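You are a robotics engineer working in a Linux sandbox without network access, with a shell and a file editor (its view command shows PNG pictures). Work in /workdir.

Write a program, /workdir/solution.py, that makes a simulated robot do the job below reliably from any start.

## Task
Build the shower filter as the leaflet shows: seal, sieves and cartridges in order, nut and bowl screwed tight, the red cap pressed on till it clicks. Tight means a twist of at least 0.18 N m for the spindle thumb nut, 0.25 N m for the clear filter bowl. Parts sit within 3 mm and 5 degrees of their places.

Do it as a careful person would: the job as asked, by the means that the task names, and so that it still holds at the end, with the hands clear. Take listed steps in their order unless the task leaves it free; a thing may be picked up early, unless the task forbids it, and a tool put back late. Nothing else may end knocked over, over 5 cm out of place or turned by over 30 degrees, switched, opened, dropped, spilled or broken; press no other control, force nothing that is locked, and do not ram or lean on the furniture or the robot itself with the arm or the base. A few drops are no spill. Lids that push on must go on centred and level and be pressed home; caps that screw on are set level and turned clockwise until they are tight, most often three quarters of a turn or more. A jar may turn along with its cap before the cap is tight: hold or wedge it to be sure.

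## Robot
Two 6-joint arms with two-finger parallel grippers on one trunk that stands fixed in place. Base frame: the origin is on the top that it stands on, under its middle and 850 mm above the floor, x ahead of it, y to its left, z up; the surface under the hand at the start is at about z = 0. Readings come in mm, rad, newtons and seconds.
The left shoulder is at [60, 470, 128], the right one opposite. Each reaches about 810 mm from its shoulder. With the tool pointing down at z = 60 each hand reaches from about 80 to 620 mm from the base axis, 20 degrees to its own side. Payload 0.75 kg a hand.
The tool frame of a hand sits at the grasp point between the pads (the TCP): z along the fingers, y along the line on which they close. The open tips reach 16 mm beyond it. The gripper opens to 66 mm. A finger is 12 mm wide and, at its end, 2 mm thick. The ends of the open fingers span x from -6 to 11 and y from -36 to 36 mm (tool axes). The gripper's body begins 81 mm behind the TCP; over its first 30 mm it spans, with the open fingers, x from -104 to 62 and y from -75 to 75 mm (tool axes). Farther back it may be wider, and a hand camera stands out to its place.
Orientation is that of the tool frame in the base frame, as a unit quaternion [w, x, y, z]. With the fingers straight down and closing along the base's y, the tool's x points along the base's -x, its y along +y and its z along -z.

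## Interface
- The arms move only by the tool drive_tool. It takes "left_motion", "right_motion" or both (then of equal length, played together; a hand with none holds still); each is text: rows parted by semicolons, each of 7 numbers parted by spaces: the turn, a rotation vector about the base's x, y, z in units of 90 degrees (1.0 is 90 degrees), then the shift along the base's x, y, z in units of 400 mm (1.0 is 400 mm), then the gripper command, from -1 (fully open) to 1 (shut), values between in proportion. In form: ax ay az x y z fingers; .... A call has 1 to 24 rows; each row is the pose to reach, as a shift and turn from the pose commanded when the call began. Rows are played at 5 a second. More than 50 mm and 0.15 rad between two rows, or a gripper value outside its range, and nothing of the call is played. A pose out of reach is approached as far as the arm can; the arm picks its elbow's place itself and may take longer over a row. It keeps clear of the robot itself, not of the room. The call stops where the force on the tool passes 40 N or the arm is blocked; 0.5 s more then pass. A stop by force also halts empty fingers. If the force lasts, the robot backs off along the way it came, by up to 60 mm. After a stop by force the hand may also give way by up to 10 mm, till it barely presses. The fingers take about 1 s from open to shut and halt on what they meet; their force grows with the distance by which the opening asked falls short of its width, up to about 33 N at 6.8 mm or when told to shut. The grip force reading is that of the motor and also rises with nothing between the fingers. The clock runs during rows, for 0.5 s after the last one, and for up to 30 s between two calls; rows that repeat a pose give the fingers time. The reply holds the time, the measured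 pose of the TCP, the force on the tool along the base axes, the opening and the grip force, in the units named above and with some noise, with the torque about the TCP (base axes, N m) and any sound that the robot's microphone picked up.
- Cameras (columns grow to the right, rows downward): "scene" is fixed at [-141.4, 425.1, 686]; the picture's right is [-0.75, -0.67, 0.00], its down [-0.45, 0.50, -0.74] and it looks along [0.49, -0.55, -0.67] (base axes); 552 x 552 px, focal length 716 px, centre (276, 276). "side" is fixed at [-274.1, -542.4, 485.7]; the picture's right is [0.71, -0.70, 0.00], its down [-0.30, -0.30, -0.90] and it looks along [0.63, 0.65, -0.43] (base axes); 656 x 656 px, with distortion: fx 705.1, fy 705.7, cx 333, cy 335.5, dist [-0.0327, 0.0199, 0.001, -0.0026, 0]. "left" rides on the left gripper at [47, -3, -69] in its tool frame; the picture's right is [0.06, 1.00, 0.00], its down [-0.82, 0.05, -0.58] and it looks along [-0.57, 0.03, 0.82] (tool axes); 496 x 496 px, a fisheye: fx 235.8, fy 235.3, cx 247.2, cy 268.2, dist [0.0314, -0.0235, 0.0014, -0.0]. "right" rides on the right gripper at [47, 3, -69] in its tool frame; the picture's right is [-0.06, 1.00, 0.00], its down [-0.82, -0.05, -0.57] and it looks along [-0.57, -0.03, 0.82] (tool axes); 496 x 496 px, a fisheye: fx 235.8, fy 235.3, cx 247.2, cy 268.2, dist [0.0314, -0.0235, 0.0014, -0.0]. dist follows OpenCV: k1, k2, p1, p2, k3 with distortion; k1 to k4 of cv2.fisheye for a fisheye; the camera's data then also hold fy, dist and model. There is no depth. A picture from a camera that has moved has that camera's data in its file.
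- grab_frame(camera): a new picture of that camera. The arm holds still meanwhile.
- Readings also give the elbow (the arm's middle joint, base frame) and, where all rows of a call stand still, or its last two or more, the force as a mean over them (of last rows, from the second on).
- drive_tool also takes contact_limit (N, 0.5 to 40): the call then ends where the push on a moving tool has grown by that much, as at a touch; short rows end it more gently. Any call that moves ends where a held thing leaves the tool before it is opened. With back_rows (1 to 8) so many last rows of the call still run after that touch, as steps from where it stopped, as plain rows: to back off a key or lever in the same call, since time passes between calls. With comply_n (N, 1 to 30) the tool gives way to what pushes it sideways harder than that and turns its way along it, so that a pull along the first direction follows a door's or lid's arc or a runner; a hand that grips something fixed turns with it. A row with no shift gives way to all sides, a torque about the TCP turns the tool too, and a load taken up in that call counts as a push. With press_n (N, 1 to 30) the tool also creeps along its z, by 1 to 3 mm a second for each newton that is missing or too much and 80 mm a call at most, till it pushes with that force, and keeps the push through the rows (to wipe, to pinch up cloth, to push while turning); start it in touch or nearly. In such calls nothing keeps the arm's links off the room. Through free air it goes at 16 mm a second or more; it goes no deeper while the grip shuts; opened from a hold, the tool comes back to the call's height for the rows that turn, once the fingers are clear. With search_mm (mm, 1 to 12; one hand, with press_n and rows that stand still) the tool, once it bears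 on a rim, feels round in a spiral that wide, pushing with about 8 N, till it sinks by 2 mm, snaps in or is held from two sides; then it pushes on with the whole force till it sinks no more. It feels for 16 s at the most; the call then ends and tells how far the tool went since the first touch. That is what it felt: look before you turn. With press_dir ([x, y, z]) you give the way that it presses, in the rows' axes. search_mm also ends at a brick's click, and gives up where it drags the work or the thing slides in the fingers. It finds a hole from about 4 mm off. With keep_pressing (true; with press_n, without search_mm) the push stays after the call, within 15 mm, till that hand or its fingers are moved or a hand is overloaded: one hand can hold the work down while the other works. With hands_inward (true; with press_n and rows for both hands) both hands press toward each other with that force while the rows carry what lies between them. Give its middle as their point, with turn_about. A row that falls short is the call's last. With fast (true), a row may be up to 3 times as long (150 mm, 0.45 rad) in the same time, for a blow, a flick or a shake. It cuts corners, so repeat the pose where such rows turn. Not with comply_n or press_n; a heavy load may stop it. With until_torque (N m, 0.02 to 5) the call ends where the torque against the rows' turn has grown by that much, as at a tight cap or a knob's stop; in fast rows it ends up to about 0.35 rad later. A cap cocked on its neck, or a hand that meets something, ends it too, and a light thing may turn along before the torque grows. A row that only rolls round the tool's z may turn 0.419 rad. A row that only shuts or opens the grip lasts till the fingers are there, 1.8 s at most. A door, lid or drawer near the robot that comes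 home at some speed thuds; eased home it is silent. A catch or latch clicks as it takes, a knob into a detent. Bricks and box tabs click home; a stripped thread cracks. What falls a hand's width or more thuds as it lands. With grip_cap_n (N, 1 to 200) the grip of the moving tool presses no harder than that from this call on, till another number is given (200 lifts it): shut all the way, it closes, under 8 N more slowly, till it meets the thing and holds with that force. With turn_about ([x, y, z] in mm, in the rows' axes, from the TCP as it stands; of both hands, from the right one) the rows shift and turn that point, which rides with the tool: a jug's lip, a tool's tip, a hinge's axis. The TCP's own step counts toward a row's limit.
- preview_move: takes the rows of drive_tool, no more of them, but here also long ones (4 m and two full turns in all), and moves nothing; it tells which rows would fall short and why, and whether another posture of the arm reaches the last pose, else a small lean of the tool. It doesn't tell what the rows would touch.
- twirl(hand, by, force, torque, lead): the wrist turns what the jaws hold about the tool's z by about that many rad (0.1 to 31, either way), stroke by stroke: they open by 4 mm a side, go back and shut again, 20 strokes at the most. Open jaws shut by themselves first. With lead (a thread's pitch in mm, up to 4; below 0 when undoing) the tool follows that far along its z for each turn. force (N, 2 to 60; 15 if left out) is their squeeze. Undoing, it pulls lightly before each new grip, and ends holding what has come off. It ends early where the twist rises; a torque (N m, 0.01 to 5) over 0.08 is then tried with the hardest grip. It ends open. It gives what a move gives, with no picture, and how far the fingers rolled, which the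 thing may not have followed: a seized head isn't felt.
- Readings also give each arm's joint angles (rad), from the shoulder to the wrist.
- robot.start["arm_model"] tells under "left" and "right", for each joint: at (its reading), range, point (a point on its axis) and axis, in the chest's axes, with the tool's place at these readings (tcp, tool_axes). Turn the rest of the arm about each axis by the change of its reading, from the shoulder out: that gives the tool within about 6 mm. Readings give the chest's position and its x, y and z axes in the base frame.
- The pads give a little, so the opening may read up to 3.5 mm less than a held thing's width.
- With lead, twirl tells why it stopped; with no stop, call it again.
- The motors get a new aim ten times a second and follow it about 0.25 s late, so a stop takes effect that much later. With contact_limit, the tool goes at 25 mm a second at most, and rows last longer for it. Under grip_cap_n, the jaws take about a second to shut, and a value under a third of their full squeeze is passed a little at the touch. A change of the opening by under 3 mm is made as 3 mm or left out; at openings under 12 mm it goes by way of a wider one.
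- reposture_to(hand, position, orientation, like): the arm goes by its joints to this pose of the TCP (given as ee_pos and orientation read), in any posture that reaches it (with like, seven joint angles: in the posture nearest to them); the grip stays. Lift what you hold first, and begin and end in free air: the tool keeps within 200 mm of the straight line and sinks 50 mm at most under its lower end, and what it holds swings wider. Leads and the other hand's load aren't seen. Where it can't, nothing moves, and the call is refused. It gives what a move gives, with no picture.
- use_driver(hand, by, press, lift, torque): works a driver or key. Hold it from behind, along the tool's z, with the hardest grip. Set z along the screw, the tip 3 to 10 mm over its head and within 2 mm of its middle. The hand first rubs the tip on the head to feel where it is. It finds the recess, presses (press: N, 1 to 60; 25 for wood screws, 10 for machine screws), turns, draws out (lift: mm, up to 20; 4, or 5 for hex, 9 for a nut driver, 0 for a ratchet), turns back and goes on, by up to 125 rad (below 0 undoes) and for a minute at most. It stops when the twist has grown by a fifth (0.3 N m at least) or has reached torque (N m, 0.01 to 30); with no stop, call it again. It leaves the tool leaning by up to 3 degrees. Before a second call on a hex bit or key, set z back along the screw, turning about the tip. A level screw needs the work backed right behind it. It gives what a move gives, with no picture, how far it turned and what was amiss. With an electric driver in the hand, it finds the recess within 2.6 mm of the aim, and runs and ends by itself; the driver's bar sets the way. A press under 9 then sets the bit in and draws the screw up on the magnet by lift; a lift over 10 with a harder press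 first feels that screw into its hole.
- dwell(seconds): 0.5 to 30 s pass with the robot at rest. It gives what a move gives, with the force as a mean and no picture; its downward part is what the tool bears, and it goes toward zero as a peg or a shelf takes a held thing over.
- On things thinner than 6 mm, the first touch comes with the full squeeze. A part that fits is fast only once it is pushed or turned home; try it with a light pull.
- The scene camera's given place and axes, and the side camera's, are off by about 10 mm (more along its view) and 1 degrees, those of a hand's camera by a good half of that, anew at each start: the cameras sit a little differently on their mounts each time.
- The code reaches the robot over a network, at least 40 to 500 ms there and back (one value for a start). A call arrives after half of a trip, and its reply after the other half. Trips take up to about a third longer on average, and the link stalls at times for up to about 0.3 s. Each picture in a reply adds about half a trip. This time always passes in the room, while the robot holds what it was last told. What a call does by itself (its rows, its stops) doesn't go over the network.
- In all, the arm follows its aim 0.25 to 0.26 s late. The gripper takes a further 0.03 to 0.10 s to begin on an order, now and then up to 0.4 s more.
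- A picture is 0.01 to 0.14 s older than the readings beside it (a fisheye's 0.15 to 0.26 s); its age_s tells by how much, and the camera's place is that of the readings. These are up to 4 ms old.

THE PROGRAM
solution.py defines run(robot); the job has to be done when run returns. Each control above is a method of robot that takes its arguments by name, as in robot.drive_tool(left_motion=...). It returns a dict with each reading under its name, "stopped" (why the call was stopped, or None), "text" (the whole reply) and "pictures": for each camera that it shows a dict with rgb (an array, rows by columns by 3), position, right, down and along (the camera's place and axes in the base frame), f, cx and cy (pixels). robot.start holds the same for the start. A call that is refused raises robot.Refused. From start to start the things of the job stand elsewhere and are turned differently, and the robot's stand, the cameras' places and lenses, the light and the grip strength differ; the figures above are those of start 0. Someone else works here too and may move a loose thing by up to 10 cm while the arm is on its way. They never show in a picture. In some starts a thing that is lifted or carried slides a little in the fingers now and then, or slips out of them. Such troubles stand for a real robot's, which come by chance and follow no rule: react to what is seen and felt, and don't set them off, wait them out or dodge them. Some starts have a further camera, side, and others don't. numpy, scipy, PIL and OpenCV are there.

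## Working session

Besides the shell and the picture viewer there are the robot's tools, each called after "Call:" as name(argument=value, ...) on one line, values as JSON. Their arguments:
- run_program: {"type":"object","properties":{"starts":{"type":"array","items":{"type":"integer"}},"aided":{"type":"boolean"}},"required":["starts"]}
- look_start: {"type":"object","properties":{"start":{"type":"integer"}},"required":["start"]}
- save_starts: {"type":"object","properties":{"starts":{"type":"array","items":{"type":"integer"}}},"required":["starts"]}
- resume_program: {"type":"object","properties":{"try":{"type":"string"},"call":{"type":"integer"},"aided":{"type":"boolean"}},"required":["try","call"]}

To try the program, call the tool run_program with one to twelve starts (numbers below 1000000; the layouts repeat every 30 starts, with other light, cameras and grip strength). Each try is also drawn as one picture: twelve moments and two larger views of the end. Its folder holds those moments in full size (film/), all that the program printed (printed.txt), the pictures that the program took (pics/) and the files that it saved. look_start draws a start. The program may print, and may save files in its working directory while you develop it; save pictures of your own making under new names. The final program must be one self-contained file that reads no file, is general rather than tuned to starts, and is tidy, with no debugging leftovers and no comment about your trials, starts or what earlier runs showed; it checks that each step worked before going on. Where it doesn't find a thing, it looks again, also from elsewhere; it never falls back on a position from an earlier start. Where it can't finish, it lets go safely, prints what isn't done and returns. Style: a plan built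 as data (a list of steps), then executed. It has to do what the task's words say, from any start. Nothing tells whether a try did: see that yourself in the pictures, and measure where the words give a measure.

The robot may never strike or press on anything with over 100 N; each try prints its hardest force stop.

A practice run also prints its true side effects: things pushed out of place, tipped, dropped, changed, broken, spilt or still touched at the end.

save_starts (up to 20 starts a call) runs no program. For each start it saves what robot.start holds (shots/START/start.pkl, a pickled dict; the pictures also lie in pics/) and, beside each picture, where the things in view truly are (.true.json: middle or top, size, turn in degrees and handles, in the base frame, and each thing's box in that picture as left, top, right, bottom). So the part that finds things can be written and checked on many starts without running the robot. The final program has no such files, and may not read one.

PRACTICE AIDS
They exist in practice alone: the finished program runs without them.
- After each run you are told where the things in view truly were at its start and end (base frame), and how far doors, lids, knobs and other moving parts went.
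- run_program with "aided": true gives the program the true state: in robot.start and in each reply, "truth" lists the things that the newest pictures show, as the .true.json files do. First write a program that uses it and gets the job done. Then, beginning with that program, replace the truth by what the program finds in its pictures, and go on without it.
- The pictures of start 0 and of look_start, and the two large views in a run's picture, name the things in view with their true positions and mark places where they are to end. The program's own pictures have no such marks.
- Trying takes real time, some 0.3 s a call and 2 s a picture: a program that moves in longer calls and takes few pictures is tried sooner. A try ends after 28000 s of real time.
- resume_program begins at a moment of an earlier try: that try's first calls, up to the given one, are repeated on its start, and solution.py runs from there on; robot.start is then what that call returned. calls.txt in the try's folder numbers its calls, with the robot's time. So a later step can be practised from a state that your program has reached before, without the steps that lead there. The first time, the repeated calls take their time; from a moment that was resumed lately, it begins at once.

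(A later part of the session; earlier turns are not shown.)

```bash
cd /workdir; ls; wc -l src/*.py dev/*.py; cat mk; cat src/a_geom.py src/c_arm.py
```

```text
__pycache__
dev
mk
pics
runs
shots
solution.py
src
start0
v
   131 src/a_geom.py
   250 src/b_view.py
   131 src/c_arm.py
   147 src/d_shape.py
   166 src/e_scene.py
   227 src/f_cell.py
    98 src/g_job.py
    56 dev/ba0.py
    47 dev/ba1.py
    43 dev/base.py
    47 dev/dbg.py
    32 dev/e1.py
    22 dev/e10.py
    36 dev/e11.py
     9 dev/e12.py
    26 dev/e13.py
    25 dev/e14.py
    18 dev/e15.py
    30 dev/e2.py
    53 dev/e3.py
    57 dev/e4.py
    31 dev/e5.py
    28 dev/e6.py
    30 dev/e7.py
    35 dev/e8.py
    19 dev/e9.py
    52 dev/fing.py
    66 dev/fit0.py
    29 dev/kin.py
    80 dev/lib.py
    10 dev/mp.py
    84 dev/off.py
    32 dev/terms.py
    19 dev/track.py
    30 dev/x0.py
    65 dev/x1.py
  2261 total
#!/bin/bash
cd /workdir; cat src/*.py dev/dbg.py "$@" > solution.py; python3 -m py_compile solution.py
"""Builds the shower filter: seal, sieves and cartridges, thumb nut, bowl, vent cap.

Lengths are in mm and angles in rad unless a name says otherwise.
"""
from dataclasses import dataclass, replace

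import cv2
import numpy as np
from scipy.spatial.transform import Rotation

UP = np.array([0.0, 0.0, 1.0])
HANDS = ("left", "right")


class Mishap(Exception):
    """Something went amiss that another attempt may put right."""


# ---------------------------------------------------------------- geometry

def vec(*values):
    return np.array(values, float)


def norm(v):
    return np.linalg.norm(v, axis=-1)


def unit(v):
    return v / (norm(v)[..., None] + 1e-12)


def turn(rotvec):
    return cv2.Rodrigues(np.asarray(rotvec, float))[0]


def turn_between(R0, R1):
    return Rotation.from_matrix(R1 @ R0.T).as_rotvec()


def wrap(angle):
    return (angle + np.pi) % (2 * np.pi) - np.pi


def flat(angle):
    """Level unit vectors with these headings."""
    return np.stack([np.cos(angle), np.sin(angle), 0 * angle], -1)


def at_height(place, z):
    return vec(place[0], place[1], z)


def attitude(heading, lean=0.0, roll=0.0):
    """Tool axes: fingers down, leaned toward the heading, rolled about themselves."""
    down = np.diag([-1.0, 1.0, -1.0])
    return turn(UP * heading) @ turn([0, -lean, 0]) @ down @ turn(UP * roll)


class Chain:
    """Kinematics of one arm in the base frame."""

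    USED = [0, 1, 3, 4, 5, 6]

    def __init__(self, start, hand):
        model = start["arm_model"][hand]
        origin, axes = np.array(start["chest position"]), np.array(start["chest axes"])
        self.zero = np.array(model["at"])[self.USED]
        self.limits = np.array(model["range"])[self.USED]
        self.points = origin + np.array(model["point"])[self.USED] @ axes
        self.axes = unit(np.array(model["axis"])[self.USED] @ axes)
        self.tcp = origin + np.array(model["tcp"]) @ axes
        self.tool = Rotation.from_matrix((np.array(model["tool_axes"]) @ axes).T).as_matrix()

    def frames(self, q):
        """Tool place and axes, and each joint's axis and a point on it."""
        R, shift, axes, points = np.eye(3), np.zeros(3), [], []
        for axis, point, angle in zip(self.axes, self.points, q - self.zero):
            axes.append(R @ axis)
            points.append(R @ point + shift)
            R = R @ turn(axis * angle)
            shift = points[-1] - R @ point
        return R @ self.tcp + shift, R @ self.tool, np.array(axes), np.array(points)

    def pose(self, q):
        return self.frames(q)[:2]

    def jacobian(self, q):
        p, _, axes, points = self.frames(q)
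        return np.vstack([np.cross(axes, p - points).T, axes.T])

    def solve(self, p, R, q):
        """Joint angles near q for this pose, or None where it is out of reach."""
        q, scale = np.array(q, float), vec(1, 1, 1, 200, 200, 200)
        for _ in range(40):
            p0, R0 = self.pose(q)
            miss = np.r_[p - p0, turn_between(R0, R)] * scale
            if norm(miss) < 0.01:
                inside = (q > self.limits[:, 0] + 0.06) & (q < self.limits[:, 1] - 0.06)
                return q if inside.all() and q[2] > 0.42 else None
            J = self.jacobian(q) * scale[:, None]
            step = np.linalg.solve(J.T @ J + np.eye(6), J.T @ miss)
            q += step * min(1.0, 0.4 / np.abs(step).max())
        return None


class RealChain(Chain):
    """The arm as it really is at given readings, with the errors that calibration finds."""

    SPREAD = vec(0.015, 0.01, 0.01, 0.05, 0.05, 0.05,      # joint zeros
                 *[0.007] * 6,                             # joint gains
                 3, 3, 3, 0.008, 0.008,                    # shift and tilt of the foot
                 1, 1, 1, 0.005, 0.005, 0.005)             # shift and twist of the camera mount

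    def __init__(self, start, hand):
        super().__init__(start, hand)
        self.errors = np.zeros(len(self.SPREAD))

    def frames(self, q):
        zeros, gains, shift, tilt, _ = np.split(self.errors, [6, 12, 15, 17])
        p, R, axes, points = super().frames(q + zeros + gains * (q - self.zero))
        B = turn([*tilt, 0])
        shift = shift + points[0] - B @ points[0]
        return B @ p + shift, B @ R, axes @ B.T, points @ B.T + shift

    def error_slopes(self, q):
        """How each error shifts the camera's mount and turns it about the TCP."""
        p, R, _, points = self.frames(q)
        J, level, none = self.jacobian(q), np.eye(3)[:2], np.zeros((3, 3))
        tilt = np.vstack([np.cross(level, p - points[0]).T, level.T])
        return np.hstack([J, J * (q - self.zero), np.eye(6)[:, :3], tilt, np.block([[R, none], [none, R]])])


# ---------------------------------------------------------------- arms

class Arm:
    """One arm: its calibration, and moves that make up for the joints' friction.

    Poses handed in and out are true poses of the tool, not the motors' readings.
    """

    def __init__(self, robot, name):
        self.robot, self.name = robot, name
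        self.chain, self.real = Chain(robot.start, name), RealChain(robot.start, name)
        self.side = 1 if name == "left" else -1
        self.band = vec(2.5, 19, 2.5, 2.5, 5.5, 3) / 1000
        self.sag = vec(0, 13, -13, 0, 18, 0) / 1000
        self.fingers = -1.0
        self.read(robot.start)
        self.aim = self.q - self.sag
        picture = robot.start["pictures"][name]
        self.eye = (picture["position"] - self.chain.tcp) @ self.chain.tool
        self.eye_axes = self.given_axes = self.chain.tool.T @ camera_axes(picture)

    def read(self, reply):
        self.reply = reply
        self.opening = reply[self.name + "_gripper_width"]
        q = np.array(reply[self.name + "_joint angles"])[Chain.USED]
        J = self.chain.jacobian(q)[:3]
        miss = reply[self.name + "_ee_pos"] - self.chain.pose(q)[0]
        self.q = q + J.T @ np.linalg.solve(J @ J.T + 4000 * np.eye(3), miss)

    def pose(self):
        return self.real.pose(self.q)

    def view(self, picture):
        R = camera_axes(picture) @ self.given_axes.T
        q = self.chain.solve(np.array(self.reply[self.name + "_ee_pos"]), R, self.q)
        return View(picture, self, self.q if q is None else q)

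    def look(self):
        self.read(self.robot.dwell(seconds=0.5))
        return self.view(self.robot.grab_frame(camera=self.name)["pictures"][self.name])

    def path(self, poses, step=25.0, start=None):
        """Joint readings along straight lines through these poses, or None if out of reach."""
        q = self.q if start is None else start
        p0, R0 = self.real.pose(q)
        path = []
        for p, R in poses:
            rotvec = turn_between(R0, R)
            count = int(max(1, np.ceil(max(norm(p - p0) / step, norm(rotvec) / 0.09))))
            for share in np.arange(1, count + 1) / count:
                q = self.real.solve(p0 + (p - p0) * share, turn(rotvec * share) @ R0, q)
                if q is None:
                    return None
                path.append(q)
            p0, R0 = p, R
        return path

    def play(self, aims, **options):
        """Send the motors through these joint aims."""
        poses = [self.chain.pose(self.aim)]
        for aim in aims:
            (p0, R0), (p, R) = poses[-1], self.chain.pose(aim)
            rotvec = turn_between(R0, R)
            count = int(max(1, np.ceil(max(norm(p - p0) / 45, norm(rotvec) / 0.14))))
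            poses += [(p0 + (p - p0) * s, turn(rotvec * s) @ R0) for s in np.arange(1, count + 1) / count]
        for first in range(0, len(poses) - 1, 22):
            p0, R0 = poses[first]
            rows = [[*turn_between(R0, R) / (np.pi / 2), *(p - p0) / 400, self.fingers]
                    for p, R in poses[first + 1:first + 23]]
            text = "; ".join(" ".join(f"{value:.6f}" for value in row) for row in rows)
            self.read(self.robot.drive_tool(**{self.name + "_motion": text}, **options))
            if self.reply["stopped"] or "out of reach" in self.reply["text"]:
                self.forget_aim()
                raise Mishap(self.reply["stopped"] or f"the {self.name} hand fell short")
        self.aim = aims[-1].copy()

    def forget_aim(self):
        self.aim = self.q - self.sag

    def follow(self, path, learn=True, **options):
        """Take the joints along a path, each aim set ahead by that joint's friction."""
        rubbing, last, run, aims = np.zeros(6), self.q, np.zeros(6), []
        for q in path:
            way = np.where(np.abs(q - last) > 2e-4, np.sign(q - last), rubbing)
            run = np.where(way == rubbing, run, 0) + np.abs(q - last)
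            rubbing, last = way, q
            aims.append(q - self.sag + rubbing * self.band)
        self.play(aims + aims[-1:] * 2, **options)
        if learn:
            slid = run > 0.005
            self.aim[slid] += (self.q - last)[slid]

    def go(self, *poses, step=25.0, **options):
        path = self.path(poses, step)
        if path is None:
            raise Mishap(f"the {self.name} hand cannot reach {np.round(poses[-1][0])}")
        self.follow(path, **options)

    def settle(self, p, R, tolerance=0.35, run_up=8.0):
        """Come to a pose precisely, from above and with every joint sliding as it arrives."""
        goal, above = self.real.solve(p, R, self.q), self.real.solve(p + UP * run_up, R, self.q)
        if goal is None or above is None:
            raise Mishap(f"the {self.name} hand cannot reach {np.round(p)}")
        back = np.sign(above - goal) * np.maximum(np.abs(above - goal), 0.011)
        for _ in range(5):
            self.follow([goal + back * share for share in (1, 1, 0.8, 0.6, 0.4, 0.2, 0)])
            miss = self.pose()[0] - p
            if norm(miss[:2]) < tolerance and abs(miss[2]) < 3 * tolerance:
                break

    def relax(self):
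        """Aim the motors at where the joints are, so that they do not creep on."""
        self.play([self.q - self.sag])

    def set_fingers(self, opening, force=None):
        self.relax()
        self.fingers = float(np.clip(1 - opening / 33, -1, 1))
        self.play([self.aim] * 3, **({} if force is None else {"grip_cap_n": force}))

    def force(self):
        return np.array(self.reply[self.name + "_contact_force"])

    def radial(self, place):
        """The heading from the arm's foot to a place."""
        return np.arctan2(*(place - self.chain.points[0])[1::-1])


def camera_axes(picture):
    return Rotation.from_matrix(np.array([picture[k] for k in ("right", "down", "along")]).T).as_matrix()
```

```bash
cd /workdir; cat src/f_cell.py src/g_job.py
```

```text
# ---------------------------------------------------------------- both arms at the table

TIP = vec(8.7, 0, 16)


@dataclass
class Grip:
    """A way to take a part. Its foot lies at offset (ahead, left, up) from the fingertips' corner."""

    lean: float
    opening: float
    force: float
    offset: tuple
    widths: tuple

    def foot(self):
        return TIP + vec(*self.offset) @ attitude(0.0, self.lean)


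class Hold:
    """A part in a hand, with its foot and its axis in tool axes."""

    def __init__(self, arm, part, grip, foot, axis):
        self.arm, self.part, self.grip, self.foot, self.axis = arm, part, grip, foot, axis

    def pose(self, place, R):
        """The tool pose, close to R, that has the part upright with its foot at a place."""
        R = turn(np.cross(R @ self.axis, UP)) @ R
        return place - R @ self.foot, R

    def place(self):
        p, R = self.arm.pose()
        return p + R @ self.foot

    def measure(self, views):
        """See how the part sits in the fingers; the first picture is the holding hand's own."""
        tcp, R = views[0].tcp, views[0].tool
        for reach in (4, 14):
            foot, axis, share = match(views, self.part.shape, tcp + R @ self.foot, R @ self.axis,
                                      lattice((reach, 1, reach), 0.6, R), [3, 3, 3, 0.08, 0.08, 0.08])
            if share > 0.6:
                break
        say('   in hand', (foot - tcp) @ R, 'change', (foot - tcp) @ R - self.foot, (axis @ R - self.axis) * 57.3, round(share, 2), self.arm.opening)  # dbg
        if share < 0.4 or not self.grip.widths[0] < self.arm.opening < self.grip.widths[1]:
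            raise Mishap(f"the {self.part.name} is not in the hand")
        self.foot, self.axis = (foot - tcp) @ R, axis @ R


class Cell:
    """Both arms at the table: calibrating, looking, travelling and picking up."""

    CALIBRATION = ((10, 70, 230, 0.6, 0, 0), (0, 110, 200, 0, 0.6, 0), (-30, 0, 190, -0.3, 0.3, 0.7),
                   (20, -20, 200, 0.5, 0.1, -0.6), (-20, 20, 190, 0, 0, 0))
    LOOKOUTS = ((260, 190), (220, 40), (330, 80), (140, 200), (330, 300), (180, 330))

    def __init__(self, robot):
        self.robot = robot
        self.left, self.right = self.arms = [Arm(robot, hand) for hand in HANDS]
        self.scene = self.hold = None

    def other(self, arm):
        return self.right if arm is self.left else self.left

    def calibrate(self):
        """Find how the arms and their cameras really stand, and where everything lies."""
        views = [arm.view(self.robot.start["pictures"][arm.name]) for arm in self.arms]
        for view in views:
            find_mount(view)
        self.park(self.right)
        trays = []
        for arm, view in zip(self.arms, views[:2]):
            trays.append(self.seek_tray(arm, view))
            for ahead, inward, z, swing, lean, roll in self.CALIBRATION:
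                p = at_height(trays[-1], z) + vec(ahead, -arm.side * inward, 0)
                self.travel(arm, p, attitude(arm.radial(p) + swing * arm.side, lean, roll))
                views.append(arm.look())
            self.park(arm)
        survey = Survey(self.arms, trays)
        survey.add(views, (30, 20, 12, 6, 3, 2))
        say('trays', survey.trays, [survey.agreement(view) for view in views])  # dbg
        if np.median([survey.agreement(view) for view in views]) < 50:
            raise Mishap("the trays do not show well enough to calibrate the arms")
        self.scene = Scene(survey.trays)
        for view in (views[1], views[0], views[-5], views[2], views[-1], views[6]):
            self.scene.review(view)
        self.locate(HEAD)
        for arm in self.arms:
            self.watch(arm)
            views.append(arm.look())
            survey.add(views[-1:])
        self.track_head(views[-2:])
        self.scene.find_ports([views[1], views[-7], views[-6]] + views[-2:])
        say('places', {p.name: f for p, f in self.scene.places.items()}, 'ports', np.degrees(self.scene.ports))  # dbg

    def seek_tray(self, arm, view):
        tray = find_tray(view, arm.side)
        for x, y in self.LOOKOUTS:
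            if tray is None:
                self.look_from(arm, vec(x, y * arm.side, 0))
                tray = find_tray(arm.look(), arm.side)
        if tray is None:
            raise Mishap(f"no tray shows on the {arm.name}")
        return tray

    def travel(self, arm, p, R, hang=25.0):
        """Go to a pose over the top of everything; the hand's load hangs so far below its TCP."""
        safe = (self.scene.tallest if self.scene else SPINDLE_TOP) + 14 + hang
        p0, R0 = arm.pose()
        poses = [(at_height(p0, safe), R0)] * int(p0[2] < safe - 6) + [(at_height(p, safe), R)] * int(p[2] < safe - 6)
        arm.go(*poses, (p, R))

    def park(self, arm):
        arm.fingers = -1.0
        self.travel(arm, vec(200, 330 * arm.side, 260), attitude(-0.8 * arm.side))

    def make_room(self, arm, place):
        """Park the other hand if it is in this one's way at a place."""
        if norm((self.other(arm).pose()[0] - place)[:2]) < 180:
            self.park(self.other(arm))

    def look_from(self, arm, place):
        arm.fingers = -1.0
        self.make_room(arm, place)
        self.travel(arm, at_height(place, 210), attitude(arm.radial(place), 0.3))

    def facing(self, arm):
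        """A hand's heading at the head: the two hands see it from about square to each other."""
        return arm.radial(self.scene.head) - (0.4 if arm is self.right else 0.0)

    def watch(self, arm):
        """Post an empty hand where its camera sees the head from the side."""
        heading = self.facing(arm) + (0.15 if arm is self.left else 0.0)
        p = at_height(self.scene.head, 180) - flat(heading) * 105
        if norm(arm.pose()[0] - p) > 20 or arm.opening < 60:
            arm.fingers = -1.0
            self.travel(arm, p, attitude(heading, 0.6))

    def locate(self, part, afresh=False):
        """Where a part stands; if that is not known, look for it all over the table."""
        if part in self.scene.places and not afresh:
            return self.scene.places[part]
        side = np.sign(self.scene.places.get(part, -np.ones(3))[1])
        for arm in sorted(self.arms, key=lambda arm: arm.side != side):
            if self.hold and self.hold.arm is arm:
                continue
            for x, y in self.LOOKOUTS:
                self.look_from(arm, vec(x, y * arm.side, 0))
                if self.scene.find(arm.look(), part):
                    return self.scene.places[part]
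        raise Mishap(f"the {part.name} is nowhere to be seen")

    def track_head(self, views, cover=Shape()):
        """Measure the head's place in these pictures, where cover may hide some of it."""
        scene, shape = self.scene, self.scene.shape(HEAD) + cover
        foot, _, share = match(views, shape, scene.head, UP, lattice((12, 12, 0), 0.8), STANDING * vec(1, 1, 3, 1, 1, 1))
        say('   head', foot, 'moved', foot - scene.head, round(share, 2))  # dbg
        if share > 0.45:
            scene.places[HEAD] = at_height(foot, 0)
        return share > 0.45

    def choose_grasp(self, part, grip, foot):
        """The hand and the tool pose that take a part with the most room around them."""
        points, grasps = hand_points(grip.opening), []
        for arm in self.arms:
            natural = arm.radial(foot) - (0.5 if arm is self.right and grip.lean else 0.0)
            for swing in (0, -0.3, 0.3, -0.6, 0.6, -0.9, 0.9, -1.3, 1.3):
                R = attitude(natural + swing, grip.lean)
                p = foot - R @ grip.foot()
                room = self.scene.clearance(p + points @ R.T, but=part)
                grasps.append((min(room, 8) - 2 * abs(swing) - 4 * (arm.side * (foot[1] + 60) < 0), arm, p, R))
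        for _, arm, p, R in sorted(grasps, key=lambda grasp: -grasp[0]):
            if arm.path([(at_height(p, max(p[2] + 60, 190)), R), (p, R)]):
                return arm, p, R
        raise Mishap(f"the {part.name} is out of reach")

    def approach(self, part, grip):
        """Bring a hand to just over a part, following it if it has been moved."""
        scene, lost = self.scene, False
        for _ in range(6):
            foot = self.locate(part, afresh=lost)
            arm, p, R = self.choose_grasp(part, grip, foot)
            self.make_room(arm, foot)
            arm.fingers = -1.0
            self.travel(arm, at_height(p, max(p[2] + 90, 180)), R)
            above = arm.look()
            scene.review(above, but=part)
            lost = not scene.find(above, part)
            if lost or norm((scene.places[part] - foot)[:2]) > 12:
                continue
            chosen, p, R = self.choose_grasp(part, grip, scene.places[part])
            if chosen is not arm:
                continue
            arm.go((at_height(p, arm.pose()[0][2]), R), (p + UP * 45, R))
            sureness, foot = scene.confirm([arm.look(), above], part, scene.places[part])
            say('  close up', part.name, foot, foot - scene.places[part], round(sureness, 2))  # dbg
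            if sureness > SURE:
                scene.places[part] = foot
                return arm, foot - R @ grip.foot(), R
        raise Mishap(f"the {part.name} does not show clearly")

    def pick(self, part, grip):
        """Take a part, lift it and see that it is in the hand."""
        arm, p, R = self.approach(part, grip)
        arm.fingers = 1 - grip.opening / 33
        arm.settle(p + UP * 22, R, 0.7)
        arm.go((p + UP * 8, R), step=5)
        arm.go((p, R), step=3)
        state(arm, 'down', p)  # dbg
        arm.set_fingers(0, grip.force)
        state(arm, 'shut', p)  # dbg
        p1, R1 = arm.pose()
        foot = (self.scene.places[part] - p1) @ R1
        foot[1] = grip.foot()[1]
        self.hold = Hold(arm, part, grip, foot, UP @ R1)
        arm.go((p + UP * 15, R), step=5)
        arm.go((p + UP * 45, R))
        self.hold.measure([arm.look()])
        return self.hold

    def let_go(self, arm, opening):
        """Open the fingers and draw the hand out, upward and back."""
        arm.set_fingers(opening)
        self.hold = None
        p, R = arm.pose()
        arm.go((p + UP * 5, R), (p + UP * 40 - R[:, 2] * vec(55, 55, 0), R), step=8)


# ---------------------------------------------------------------- the job

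BY_WALL = Grip(0.8, 16, 8, (2, 25, -1), (1.5, 8))
BY_RIM = Grip(0.6, 48, 12, (1, 0, -1.5), (29, 38))
BY_KNURL = Grip(0.6, 40, 12, (1, 0, -3), (21, 29))


class Job(Cell):
    """The steps of building the filter."""

    def carry_over(self, hold, z):
        """Carry a held part to this height over the head, with the other hand watching."""
        arm, scene = hold.arm, self.scene
        for _ in range(3):
            R, head = attitude(self.facing(arm), hold.grip.lean), scene.head
            self.watch(self.other(arm))
            p, R = hold.pose(at_height(head, z), R)
            self.travel(arm, p, R, hang=max(p[2] - z, 20))
            views = [arm.look(), self.other(arm).look()]
            hold.measure(views)
            if not self.track_head(views, self.cover(hold)) and not any(scene.find(view, HEAD) for view in views):
                self.locate(HEAD, afresh=True)
            if norm(scene.head - head) < 12:
                return R
        raise Mishap("the head does not show clearly")

    def cover(self, hold):
        return Shape(solids=hold.part.shape.solids).raised(hold.place()[2])

    def line_up(self, hold, R, z, tolerance, bias=0.0):
        """Bring a held part's foot to this height on the head's axis; returns the tool pose for that."""
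        arm = hold.arm
        for _ in range(4):
            arm.settle(*hold.pose(at_height(self.scene.head, z) + bias, R), 0.5)
            views = [arm.look(), self.other(arm).look()]
            hold.measure(views)
            if not self.track_head(views, self.cover(hold)):
                raise Mishap("the head is no longer where it stood")
            miss = hold.place() - at_height(self.scene.head, z) - bias
            say('  off', miss, 'tilt', arm.pose()[1] @ hold.axis * 57.3)  # dbg
            if norm(miss[:2]) < tolerance and norm(arm.pose()[1] @ hold.axis - UP) < 0.03:
                break
        p, R = arm.pose()
        return p - miss, R

    def enter(self, hold, R, top, depths):
        """Line a part up over a pin whose top is this high, and lower it by these depths onto it."""
        arm = hold.arm
        for attempt in range(10):
            bias = flat(2.4 * attempt) * 1.0 * (attempt > 1)
            p, Rn = self.line_up(hold, R, top + 4, 0.8, bias)
            for depth in depths:
                arm.go((p - UP * (4 + depth), Rn), step=2, learn=False)
                short = arm.pose()[0][2] - (p[2] - 4 - depth)
                state(arm, 'depth %g' % depth, p - UP * (4 + depth))  # dbg
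                if arm.force()[2] > 5.5 and short > 1:
                    break
            else:
                return p - UP * (top + 4), Rn
            arm.go((p + UP * 4, Rn), step=3, learn=False)
        raise Mishap(f"the {hold.part.name} does not go on")

    def lay_seal(self):
        hold = self.pick(SEAL, BY_WALL)
        R = self.carry_over(hold, SPINDLE_TOP + 14)
        p, R = self.line_up(hold, R, SPINDLE_TOP + 8, 4.0)
        for drop in (30, 60, 85):
            hold.arm.go((p - UP * drop, R), step=6)
        p, R = self.line_up(hold, R, BOSS_TOP + 8, 0.8)
        for drop in (5, 8):
            hold.arm.go((p - UP * drop, R), step=3)
            state(hold.arm, 'drop %g' % drop, p - UP * drop)  # dbg
        self.let_go(hold.arm, 14)
        self.scene.sealed = True
        self.scene.loose.remove(SEAL)

    def stack(self, part):
        seat = self.scene.stacked
        hold = self.pick(part, BY_RIM)
        R = self.carry_over(hold, SPINDLE_TOP + 14)
        p, R = self.enter(hold, R, SPINDLE_TOP, (1, 4, 8))
        for z in [*np.linspace(SPINDLE_TOP - 8, seat + 7, int((SPINDLE_TOP - seat) / 25) + 2)[1:], seat + 1.5]:
            hold.arm.go((p + UP * z, R), step=4)
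            state(hold.arm, 'z %.0f' % z, p + UP * z)  # dbg
        self.let_go(hold.arm, BY_RIM.opening)
        self.scene.stacked += part.height
        self.scene.loose.remove(part)
        del self.scene.places[part]
        self.track_head([hold.arm.look(), self.other(hold.arm).look()])

    def start_nut(self):
        hold = self.pick(NUT, BY_KNURL)
        R = self.carry_over(hold, SPINDLE_TOP + 14)
        p, R = self.enter(hold, R, SPINDLE_TOP, (1, 4, 7))
        self.let_go(hold.arm, BY_KNURL.opening)
        self.scene.loose.remove(NUT)
```

```bash
cd /workdir; cat src/b_view.py src/d_shape.py
```

```text
# ---------------------------------------------------------------- pictures

class View:
    """A hand camera's picture, with the joint readings and the best known camera pose."""

    def __init__(self, picture, arm, q):
        self.arm, self.q, self.opening = arm, q, arm.opening
        self.raw = picture["rgb"]
        self.rgb = cv2.GaussianBlur(self.raw.astype(np.float32), (0, 0), 0.7)
        self.focal = vec(picture["f"], picture.get("fy", picture["f"]))
        self.centre = vec(picture["cx"], picture["cy"])
        self.dist = np.array(picture["dist"], float)[:4]
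        self.slack, self.fingers = np.zeros(6), None
        self.update()

    def update(self):
        """Work out the true poses of tool and camera from the arm's calibration."""
        tcp, R = self.arm.real.pose(self.q)
        self.tcp, self.tool = tcp + self.slack[:3], turn(self.slack[3:]) @ R
        shift, twist = np.split(self.arm.real.errors[-6:], 2)
        mount = self.tool @ turn(twist)
        self.eye, self.axes = self.tcp + mount @ (self.arm.eye + shift), mount @ self.arm.eye_axes

    def bend(self, angle):
        return angle * np.polyval(np.r_[self.dist[::-1], 1.0], angle * angle)

    def pixels(self, points):
        d = (points - self.eye) @ self.axes
        r = np.hypot(d[..., 0], d[..., 1]) + 1e-9
        angle = np.minimum(np.arctan2(r, d[..., 2]), 1.5)
        return d[..., :2] * (self.bend(angle) / r)[..., None] * self.focal + self.centre

    def rays(self, uv):
        """Directions in the camera's own axes."""
        d = (uv - self.centre) / self.focal
        angles = np.linspace(0, 1.5, 600)
        angle = np.interp(norm(d), self.bend(angles), angles)[..., None]
        return np.concatenate([unit(d) * np.sin(angle), np.cos(angle)], -1)

    def sample(self, uv, image=None):
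        xy = uv.reshape(-1, uv.shape[-2], 2).astype(np.float32)
        image = self.rgb if image is None else image
        out = cv2.remap(image, xy[..., 0], xy[..., 1], cv2.INTER_LINEAR)
        return out.reshape(uv.shape[:-1] + image.shape[2:])

    def in_field(self, uv):
        inside = ((uv > 4) & (uv < np.array(self.raw.shape[1::-1]) - 5)).all(-1)
        return inside & (norm((uv - self.centre) / self.focal) < 1.08)

    def shows(self, uv):
        """Whether these pixels lie in the picture, clear of the hand's own fingers."""
        if self.fingers is None:
            self.fingers = np.zeros(self.raw.shape[:2], np.float32)
            corners = np.vstack([FINGER, FINGER_BACK]) + vec(0, self.opening / 2, 0)
            ring = np.vstack([np.linspace(a, b, 8) for a, b in zip(corners, np.roll(corners, -1, 0))])
            for sign in (1, -1):
                outline = self.pixels(self.tcp + (ring * vec(1, sign, 1)) @ self.tool.T)
                cv2.fillPoly(self.fingers, [np.round(outline).astype(np.int32)], 1.0)
            self.fingers = cv2.dilate(self.fingers, np.ones((5, 5)))
        return self.in_field(uv) & (self.sample(uv, self.fingers) < 0.5)

    def across(self, points, tangents):
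        """Pixels of contour points and their normals, on the tangents' right side."""
        uv = self.pixels(points)
        t = unit(self.pixels(points + 0.05 * tangents) - uv)
        return uv, np.stack([-t[..., 1], t[..., 0]], -1)

    def edges(self, points, tangents, reach, rate):
        """Find a contour's edges within reach pixels; rate(left, right) scores colour pairs."""
        uv, normal = self.across(points, tangents)
        steps = np.arange(-reach - 1.0, reach + 1.01, 0.5)
        colours = self.sample(uv[:, None] + steps[:, None] * normal[:, None])
        score = rate(colours[:, :-4], colours[:, 4:])
        rows, best = np.arange(len(uv)), np.clip(score.argmax(1), 1, score.shape[1] - 2)
        a, b, c = (score[rows, best + k] for k in (-1, 0, 1))
        shift = steps[best + 2] + 0.25 * (a - c) / np.minimum(a - 2 * b + c, -1e-6)
        shift = np.where((b >= a) & (b >= c), shift, 0.0)
        uv = uv + normal * shift[:, None]
        along = np.stack([normal[:, 1], -normal[:, 0]], -1)
        planes = unit(np.cross(self.rays(uv), self.rays(uv + along)))
        sides = self.sample(uv[:, None] + vec(-2.5, 2.5)[:, None] * normal[:, None])
        return planes, np.where((b >= a) & (b >= c) & self.in_field(uv), b, 0.0), sides

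    def misses(self, points, planes):
        """Pixels by which points miss their edges, and the slopes of that per mm."""
        d = points - self.eye
        slopes = planes @ self.axes.T * (self.focal[0] / norm(d))[:, None]
        miss = (slopes * d).sum(1)
        return miss, slopes - d * (miss / norm(d) ** 2)[:, None]


def warmth(rgb):
    return rgb[..., 0] - rgb[..., 1]


def cauchy(miss, scale):
    return 1.0 / (1.0 + (miss / scale) ** 2)


# ---------------------------------------------------------------- calibration

FINGER = vec([16.6, 18.5, -23.2], [8.75, 0.5, 16.7], [-0.9, 0.0, 15.7], [-19.6, 5.45, -32.2])
FINGER_BACK = vec([-30, 10, -65], [0, 60, -65], [22, 40, -55])
TRAY_HALF, TRAY_RIM, TRAY_FLOOR = vec(95, 80), 12.0, 4.0


def finger_outline(opening):
    """Points and tangents of both fingers' outlines in tool axes, the finger on their left."""
    corners = FINGER + vec(0, opening / 2, 0)
    shares = (np.linspace(0, 0.93, 12), np.linspace(0.2, 0.8, 5), np.linspace(0.06, 1, 14))
    spans = np.diff(corners, axis=0)
    points = np.vstack([c + s[:, None] * d for c, d, s in zip(corners, spans, shares)])
    tangents = np.vstack([np.tile(unit(d), (len(s), 1)) for d, s in zip(spans, shares)])
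    mirror = vec(1, -1, 1)
    return np.vstack([points, points * mirror]), np.vstack([tangents, -tangents * mirror])


def find_mount(view):
    """Find from the fingers' outlines how the camera really sits on its hand."""
    arm = view.arm
    points, tangents = (a @ view.tool.T for a in finger_outline(view.opening))
    points += view.tcp
    shifts = np.mgrid[-18:19:2, -14:15:2, -21:22:3].reshape(3, -1).T.astype(float)
    normal = view.across(points, tangents)[1]
    uv = view.pixels(points - (shifts @ view.tool.T)[:, None])
    grey = view.rgb.mean(2) + 5
    contrast = view.sample(uv + 3 * normal, grey) / np.maximum(view.sample(uv - 3 * normal, grey), 1)
    change = np.r_[shifts[np.clip(contrast - 1, -0.2, 1).sum(1).argmax()], 0, 0, 0]
    eye, axes, prior = arm.eye, arm.eye_axes, np.diag(vec(5, 5, 5, 0.008, 0.008, 0.008) ** -2.0)
    for reach in (6, 4, 3, 2, 2, 0):
        arm.eye, arm.eye_axes = eye + change[:3], turn(change[3:]) @ axes
        view.update()
        if reach:
            planes, score, _ = view.edges(points, tangents, reach, lambda a, b: (b - a).mean(-1))
            miss, slopes = view.misses(points, planes)
            miss += 0.2
            weight = (score > 12) * cauchy(miss, reach / 5) / 0.4 ** 2
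            J = -np.hstack([slopes @ view.tool, np.cross(points - view.eye, slopes) @ view.tool])
            change -= np.linalg.solve(J.T * weight @ J + prior, J.T @ (weight * miss) + prior @ change)
    return np.mean((score > 12) & (np.abs(miss) < 0.7))


def tray_outline(tray, eye):
    """Points and tangents of a tray's outline as seen from eye, the tray on their left."""
    points, tangents = [], []
    for k in range(4):
        out = flat(tray[2] + k * np.pi / 2)
        along, reach = np.cross(UP, out), TRAY_HALF[1 - k % 2] - 12
        side = at_height(tray, 0) + out * TRAY_HALF[k % 2]
        z = 4.5 if (eye - side) @ out > 0 else TRAY_RIM - 0.3
        spots = np.arange(-reach, reach + 0.1, 5.0)[:, None]
        points.append(side + UP * z + along * spots)
        tangents.append(np.tile(along, (len(spots), 1)))
    return np.vstack(points), np.vstack(tangents)


def find_tray(view, side):
    """Place and heading of the teal tray on this side (+1 left, -1 right), or None."""
    cell, corner = 4.0, vec(-50, -600)
    grid = np.stack(np.meshgrid(np.arange(170), np.arange(300), indexing="ij"), -1) * cell + corner
    uv = view.pixels(np.dstack([grid, np.full(grid.shape[:2], 8.0)]))
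    rgb = view.sample(uv)
    teal = np.clip(-warmth(rgb) / (rgb.sum(-1) + 30) * 25, -1, 1) * view.in_field(uv)
    patch = np.stack(np.meshgrid(*[np.arange(-36, 37) * cell] * 2, indexing="ij"), -1)
    best = (0.0, None)
    for heading in np.radians(np.arange(0, 180, 5)):
        local = np.abs(patch @ turn(UP * heading)[:2, :2])
        beyond = (local - TRAY_HALF).max(-1)
        mask = 1.0 * ((beyond < 0) & (beyond > -30)) - 1.0 * ((beyond >= 0) & (beyond < 20))
        score = cv2.filter2D(teal.astype(np.float32), -1, mask / np.abs(mask).sum())
        score[grid[..., 1] * side < 0] = 0
        index = np.unravel_index(score.argmax(), score.shape)
        if score[index] > best[0]:
            best = (score[index], np.r_[grid[index], heading])
    return best[1] if best[0] > 0.4 else None


def tray_edges(view, tray, reach):
    """The tray's edges in a picture: points in the tray's own axes, and edge planes."""
    points, tangents = tray_outline(tray, view.eye)
    planes, score, sides = view.edges(points, tangents, reach, lambda a, b: warmth(b) - warmth(a))
    good = (score > 10) & (warmth(sides[:, 0]) < -4) & (warmth(sides[:, 1]) > 8)
    return (points[good] - at_height(tray, 0)) @ turn(UP * tray[2]), planes[good]


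class Survey:
    """Calibrates both arms against the trays' edges, with every picture that is taken."""

    SLACK = np.diag(np.repeat([0.6, 0.002], 3) ** -2.0)

    def __init__(self, arms, trays):
        self.arms, self.trays, self.views = list(arms), np.array(trays), []
        self.untouched = [True, True]

    def tray_terms(self, view):
        """Misses of a picture's tray edges, and their slopes by its pose and the trays' poses."""
        misses, rows = [], []
        for k, (tray, (local, planes)) in enumerate(zip(self.trays, view.tray_edges)):
            arms = local @ turn(UP * tray[2]).T
            miss, slopes = view.misses(arms + at_height(tray, 0), planes)
            by_tray = np.zeros((len(miss), 6))
            by_tray[:, 3 * k:3 * k + 3] = np.c_[slopes[:, :2], np.cross(arms, slopes)[:, 2]]
            by_turn = np.cross(arms + at_height(tray, 0) - view.tcp, slopes)
            misses.append(miss)
            rows.append(np.c_[-slopes, -by_turn, by_tray])
        return np.concatenate(misses), np.vstack(rows)

    def adjust(self):
        """One Gauss-Newton step for the arms' errors, the trays and each picture's own slack."""
        size = len(RealChain.SPREAD)
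        H = np.diag(np.r_[RealChain.SPREAD, RealChain.SPREAD, [100, 100, 1] * 2] ** -2.0)
        b = H @ np.r_[self.arms[0].real.errors, self.arms[1].real.errors, np.zeros(6)]
        own_terms = []
        for view in self.views:
            miss, rows = self.tray_terms(view)
            weight = cauchy(miss, max(view.reach / 6, 0.4)) / max(view.reach / 4, 0.5) ** 2
            own, shared = rows[:, :6], np.zeros((len(miss), len(b)))
            first = size * self.arms.index(view.arm)
            shared[:, first:first + size] = own @ view.arm.real.error_slopes(view.q)
            shared[:, -6:] = rows[:, 6:]
            inverse = np.linalg.inv(own.T * weight @ own + self.SLACK)
            link, pull = shared.T * weight @ own, own.T @ (weight * miss) + self.SLACK @ view.slack
            H += shared.T * weight @ shared - link @ inverse @ link.T
            b += shared.T @ (weight * miss) - link @ inverse @ pull
            own_terms.append((inverse, link, pull))
        step = -np.linalg.solve(H, b)
        for arm, change in zip(self.arms, np.split(step[:-6], 2)):
            arm.real.errors += change
        self.trays += step[-6:].reshape(2, 3)
        for view, (inverse, link, pull) in zip(self.views, own_terms):
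            view.slack = view.slack - inverse @ (pull + link.T @ step)
            view.update()

    def add(self, views, reaches=(6, 3, 2)):
        """Take these pictures in, looking for their edges within ever fewer pixels."""
        self.views += [view for view in views if view not in self.views]
        for reach in reaches:
            for view in views:
                view.reach = reach
                view.tray_edges = [tray_edges(view, tray, reach) if untouched else (np.zeros((0, 3)),) * 2
                                   for tray, untouched in zip(self.trays, self.untouched)]
            for _ in range(3 if reach > 6 else 1):
                self.adjust()
        self.adjust()

    def agreement(self, view):
        """How many of a picture's tray edges lie where the calibration puts them."""
        return int((np.abs(self.tray_terms(view)[0]) < 0.6).sum())


# ---------------------------------------------------------------- round things

NEAR, FAR, BOTH = (0.0,), (np.pi,), (0.0, np.pi)
STANDING = vec(3, 3, 0.3, 1e-4, 1e-4, 1e-4)
PORT_HEIGHT, FLANGE_TOP, BOSS_TOP, SPINDLE_TOP = 15.0, 30.0, 44.0, 142.0


class Shape:
    """A round thing's visible lines.

    rims are (radius, height, halves, shade), with shade 1 where the inside is the brighter
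    side, -1 the darker, 0 either. walls and solids are (radius, low, high); solids hide lines.
    """

    def __init__(self, rims=(), walls=(), solids=()):
        self.rims, self.walls, self.solids = list(rims), list(walls), list(solids)

    def __add__(self, other):
        return Shape(self.rims + other.rims, self.walls + other.walls, self.solids + other.solids)

    def raised(self, z):
        walls, solids = ([(r, low + z, high + z) for r, low, high in part] for part in (self.walls, self.solids))
        return Shape([(r, height + z, *rest) for r, height, *rest in self.rims], walls, solids)

    def hides(self, points, eye):
        """Whether the solids hide these points from the eye, all in the shape's own axes."""
        ray, hidden = eye - points, np.zeros(len(points), bool)
        nearest = -(points * ray)[:, :2].sum(1) / (norm(ray[:, :2]) ** 2 + 1e-9)
        for radius, low, high in self.solids:
            ends = np.sort((vec(low + 0.6, high - 0.6) - points[:, 2:]) / (ray[:, 2:] + 1e-9)).clip(0, 1)
            closest = points + ray * nearest.clip(*ends.T)[:, None]
            hidden |= (ends[:, 1] > ends[:, 0]) & (norm(closest[:, :2]) < radius - 0.9)
        return hidden

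    def outline(self, foot, axis, eye):
        """Points, tangents, shades and line numbers of what the eye sees, in runs of four."""
        up = (eye - foot) @ axis
        away = max(norm(eye - foot - up * axis), 1e-3)
        front = (eye - foot - up * axis) / away
        rows = [np.zeros((0, 8))]
        for k, (radius, height, halves, shade) in enumerate(self.rims):
            count = 4 * int(np.clip(radius * 0.4, 2, 8))
            for middle in halves:
                if middle == 0 or (up - height) * radius > 0.8 * away:
                    out = flat(middle + np.pi * ((np.arange(count) + 0.5) / count - 0.5))
                    rows.append(np.c_[radius * out + height * UP, np.cross(UP, out), [[shade, k]] * count])
        for k, (radius, low, high) in enumerate(self.walls, len(self.rims)):
            count = 4 * int(np.clip((high - low) / 8, 1, 8))
            for sign in (1, -1) if away > 1.5 * radius else ():
                points = radius * flat(sign * np.arccos(radius / away)) + np.linspace(low, high, count)[:, None] * UP
                rows.append(np.c_[points, [[0, 0, sign, 0, k]] * count])
        rows = np.vstack(rows)
        hidden = self.hides(rows[:, :3], vec(away, 0, up)).reshape(-1, 4).any(1)
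        rows, axes = rows[~np.repeat(hidden, 4)], np.array([front, np.cross(axis, front), axis])
        return foot + rows[:, :3] @ axes, rows[:, 3:6] @ axes, rows[:, 6], rows[:, 7].astype(int)


def colour_step(inside, outside, shade):
    """The strength of an edge between two colours, nil where the wrong side is the brighter."""
    step = inside - outside
    return norm(step) / np.sqrt((inside + outside).sum(-1) + 60) * 25 * (shade * step.sum(-1) >= 0)


def lattice(reach, step, axes=np.eye(3)):
    """Shifts on a grid within reach along each of the axes."""
    ticks = [np.arange(-(r // s), r // s + 1) * s for r, s in zip(reach, step * np.ones(3))]
    return np.stack(np.meshgrid(*ticks), -1).reshape(-1, 3) @ axes.T


def outline_scores(view, shape, foot, axis, shifts):
    """How well a shape's outline shows in a picture, for each of these shifts."""
    points, tangents, shades, _ = shape.outline(foot, axis, view.eye)
    if not len(points):
        return np.zeros(len(shifts))
    normal = view.across(points, tangents)[1]
    uv = view.pixels(points + shifts[:, None])
    a, b = (view.sample(uv + k * normal).reshape(len(uv), -1, 4, 3).mean(2) for k in (-1.2, 1.2))
    step = colour_step(a, b, shades[::4]) * view.shows(uv).reshape(len(uv), -1, 4).all(2)
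    return (step / (step + 25)).mean(1)


def fit(views, shape, foot, axis, spread, reaches=(2.5, 2, 1.5, 1.5), about=None):
    """Fit a shape to its edges: its foot, its axis and the share of its outline that agrees.

    spread is how far the shift and the turn may be off along the base's axes, from the foot
    handed in, or from the place about where that is given.
    """
    prior, change = np.diag(np.asarray(spread, float) ** -2.0), np.zeros(6)
    if about is not None:
        foot, change[:3] = about, foot - about
    for reach in reaches:
        place, along = foot + change[:3], turn(change[3:]) @ axis
        H, b, agree = prior.copy(), prior @ change, []
        for view in views:
            points, tangents, shades, _ = shape.outline(place, along, view.eye)
            if not len(points):
                continue
            seen = view.shows(view.pixels(points))
            planes, score, _ = view.edges(points, tangents, reach, lambda a, b: colour_step(a, b, shades[:, None]))
            miss, slopes = view.misses(points, planes)
            weight = seen * score ** 2 / (score ** 2 + 20 ** 2) * cauchy(miss, reach / 3) / 0.7 ** 2
            J = np.hstack([slopes, np.cross(points - place, slopes)])
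            H, b = H + J.T * weight @ J, b + J.T @ (weight * miss)
            agree += list(((score > 6) & (np.abs(miss) < 0.8))[seen])
        change -= np.linalg.solve(H, b)
    return foot + change[:3], turn(change[3:]) @ axis, np.sum(agree) / max(len(agree), 12)


def match(views, shape, foot, axis, shifts, spread, tries=3):
    """Fit a shape from the shifts at which its outline shows best, and keep the best fit."""
    scores = sum(outline_scores(view, shape, foot, axis, shifts) for view in views)
    fits = []
    for _ in range(tries):
        best = shifts[scores.argmax()]
        fits.append(fit(views, shape, foot + best, axis, spread))
        scores[norm(shifts - best) < 1.9] = -1
    return max(fits, key=lambda found: found[2])


def drum(radius, height, chamfer):
    """A plain round part with a hole for the spindle."""
    return Shape([(radius - chamfer / 2, height, NEAR, 1), (radius - chamfer, height, FAR, 0),
                  (4.2, height, BOTH, -1), (radius - 0.1, 0, NEAR, 0)],
                 [(radius, 1, height - 1)], [(radius, 0, height)])


SEAL_SHAPE = Shape([(27.2, 4.9, FAR, -1), (27.2, 0.3, NEAR, -1), (22.4, 4.9, NEAR, 1), (22.4, 0.2, FAR, 1)])
SIEVE_SHAPE = drum(18, 8, -0.1)
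CARTRIDGE_SHAPE = drum(18, 22, 0.6)
NUT_SHAPE = Shape([(13, 13.9, NEAR, 1), (13, 13.9, FAR, 0), (3.7, 14, BOTH, -1), (12.5, 4.6, NEAR, 0), (7.5, 0, NEAR, 0)],
            [(12.8, 5, 13)], [(13, 4, 14)])
BOWL_SHAPE = Shape([(27.4, 0.6, NEAR, 0), (27, 15.4, NEAR, 0), (9, 121, BOTH, 1), (4.1, 130, BOTH, 0)],
             [(27.4, 1, 13), (25.8, 20, 105), (4.7, 123, 129)], [(4.7, 121, 130)])
CAP_SHAPE = Shape([(8.9, 12.8, BOTH, 0), (8.6, 0.3, NEAR, 0)], [(8.7, 1, 12)], [(8.8, 0, 16)])


def assembly(sealed, top):
    """The filter head, with or without its seal, and with parts stacked up to this height."""
    shape = Shape([(30.7, 30.8, BOTH, 0), (3.1, 142, BOTH, 0)], [(3.8, top + 4, 141)],
                  [(21.5, 30, 44), (4.5, 44, 141)])
    if sealed:
        shape += Shape([(27.2, 35.3, FAR, -1), (27.5, 30, NEAR, -1), (22.5, 35.2, BOTH, 1)])
    if top < 45:
        return shape + Shape([(20.8, 44.7, BOTH, 0)])
    return shape + Shape([(17.8, top, BOTH, 0)], [(18, 45, top - 1)], [(18, 44, top)])
```

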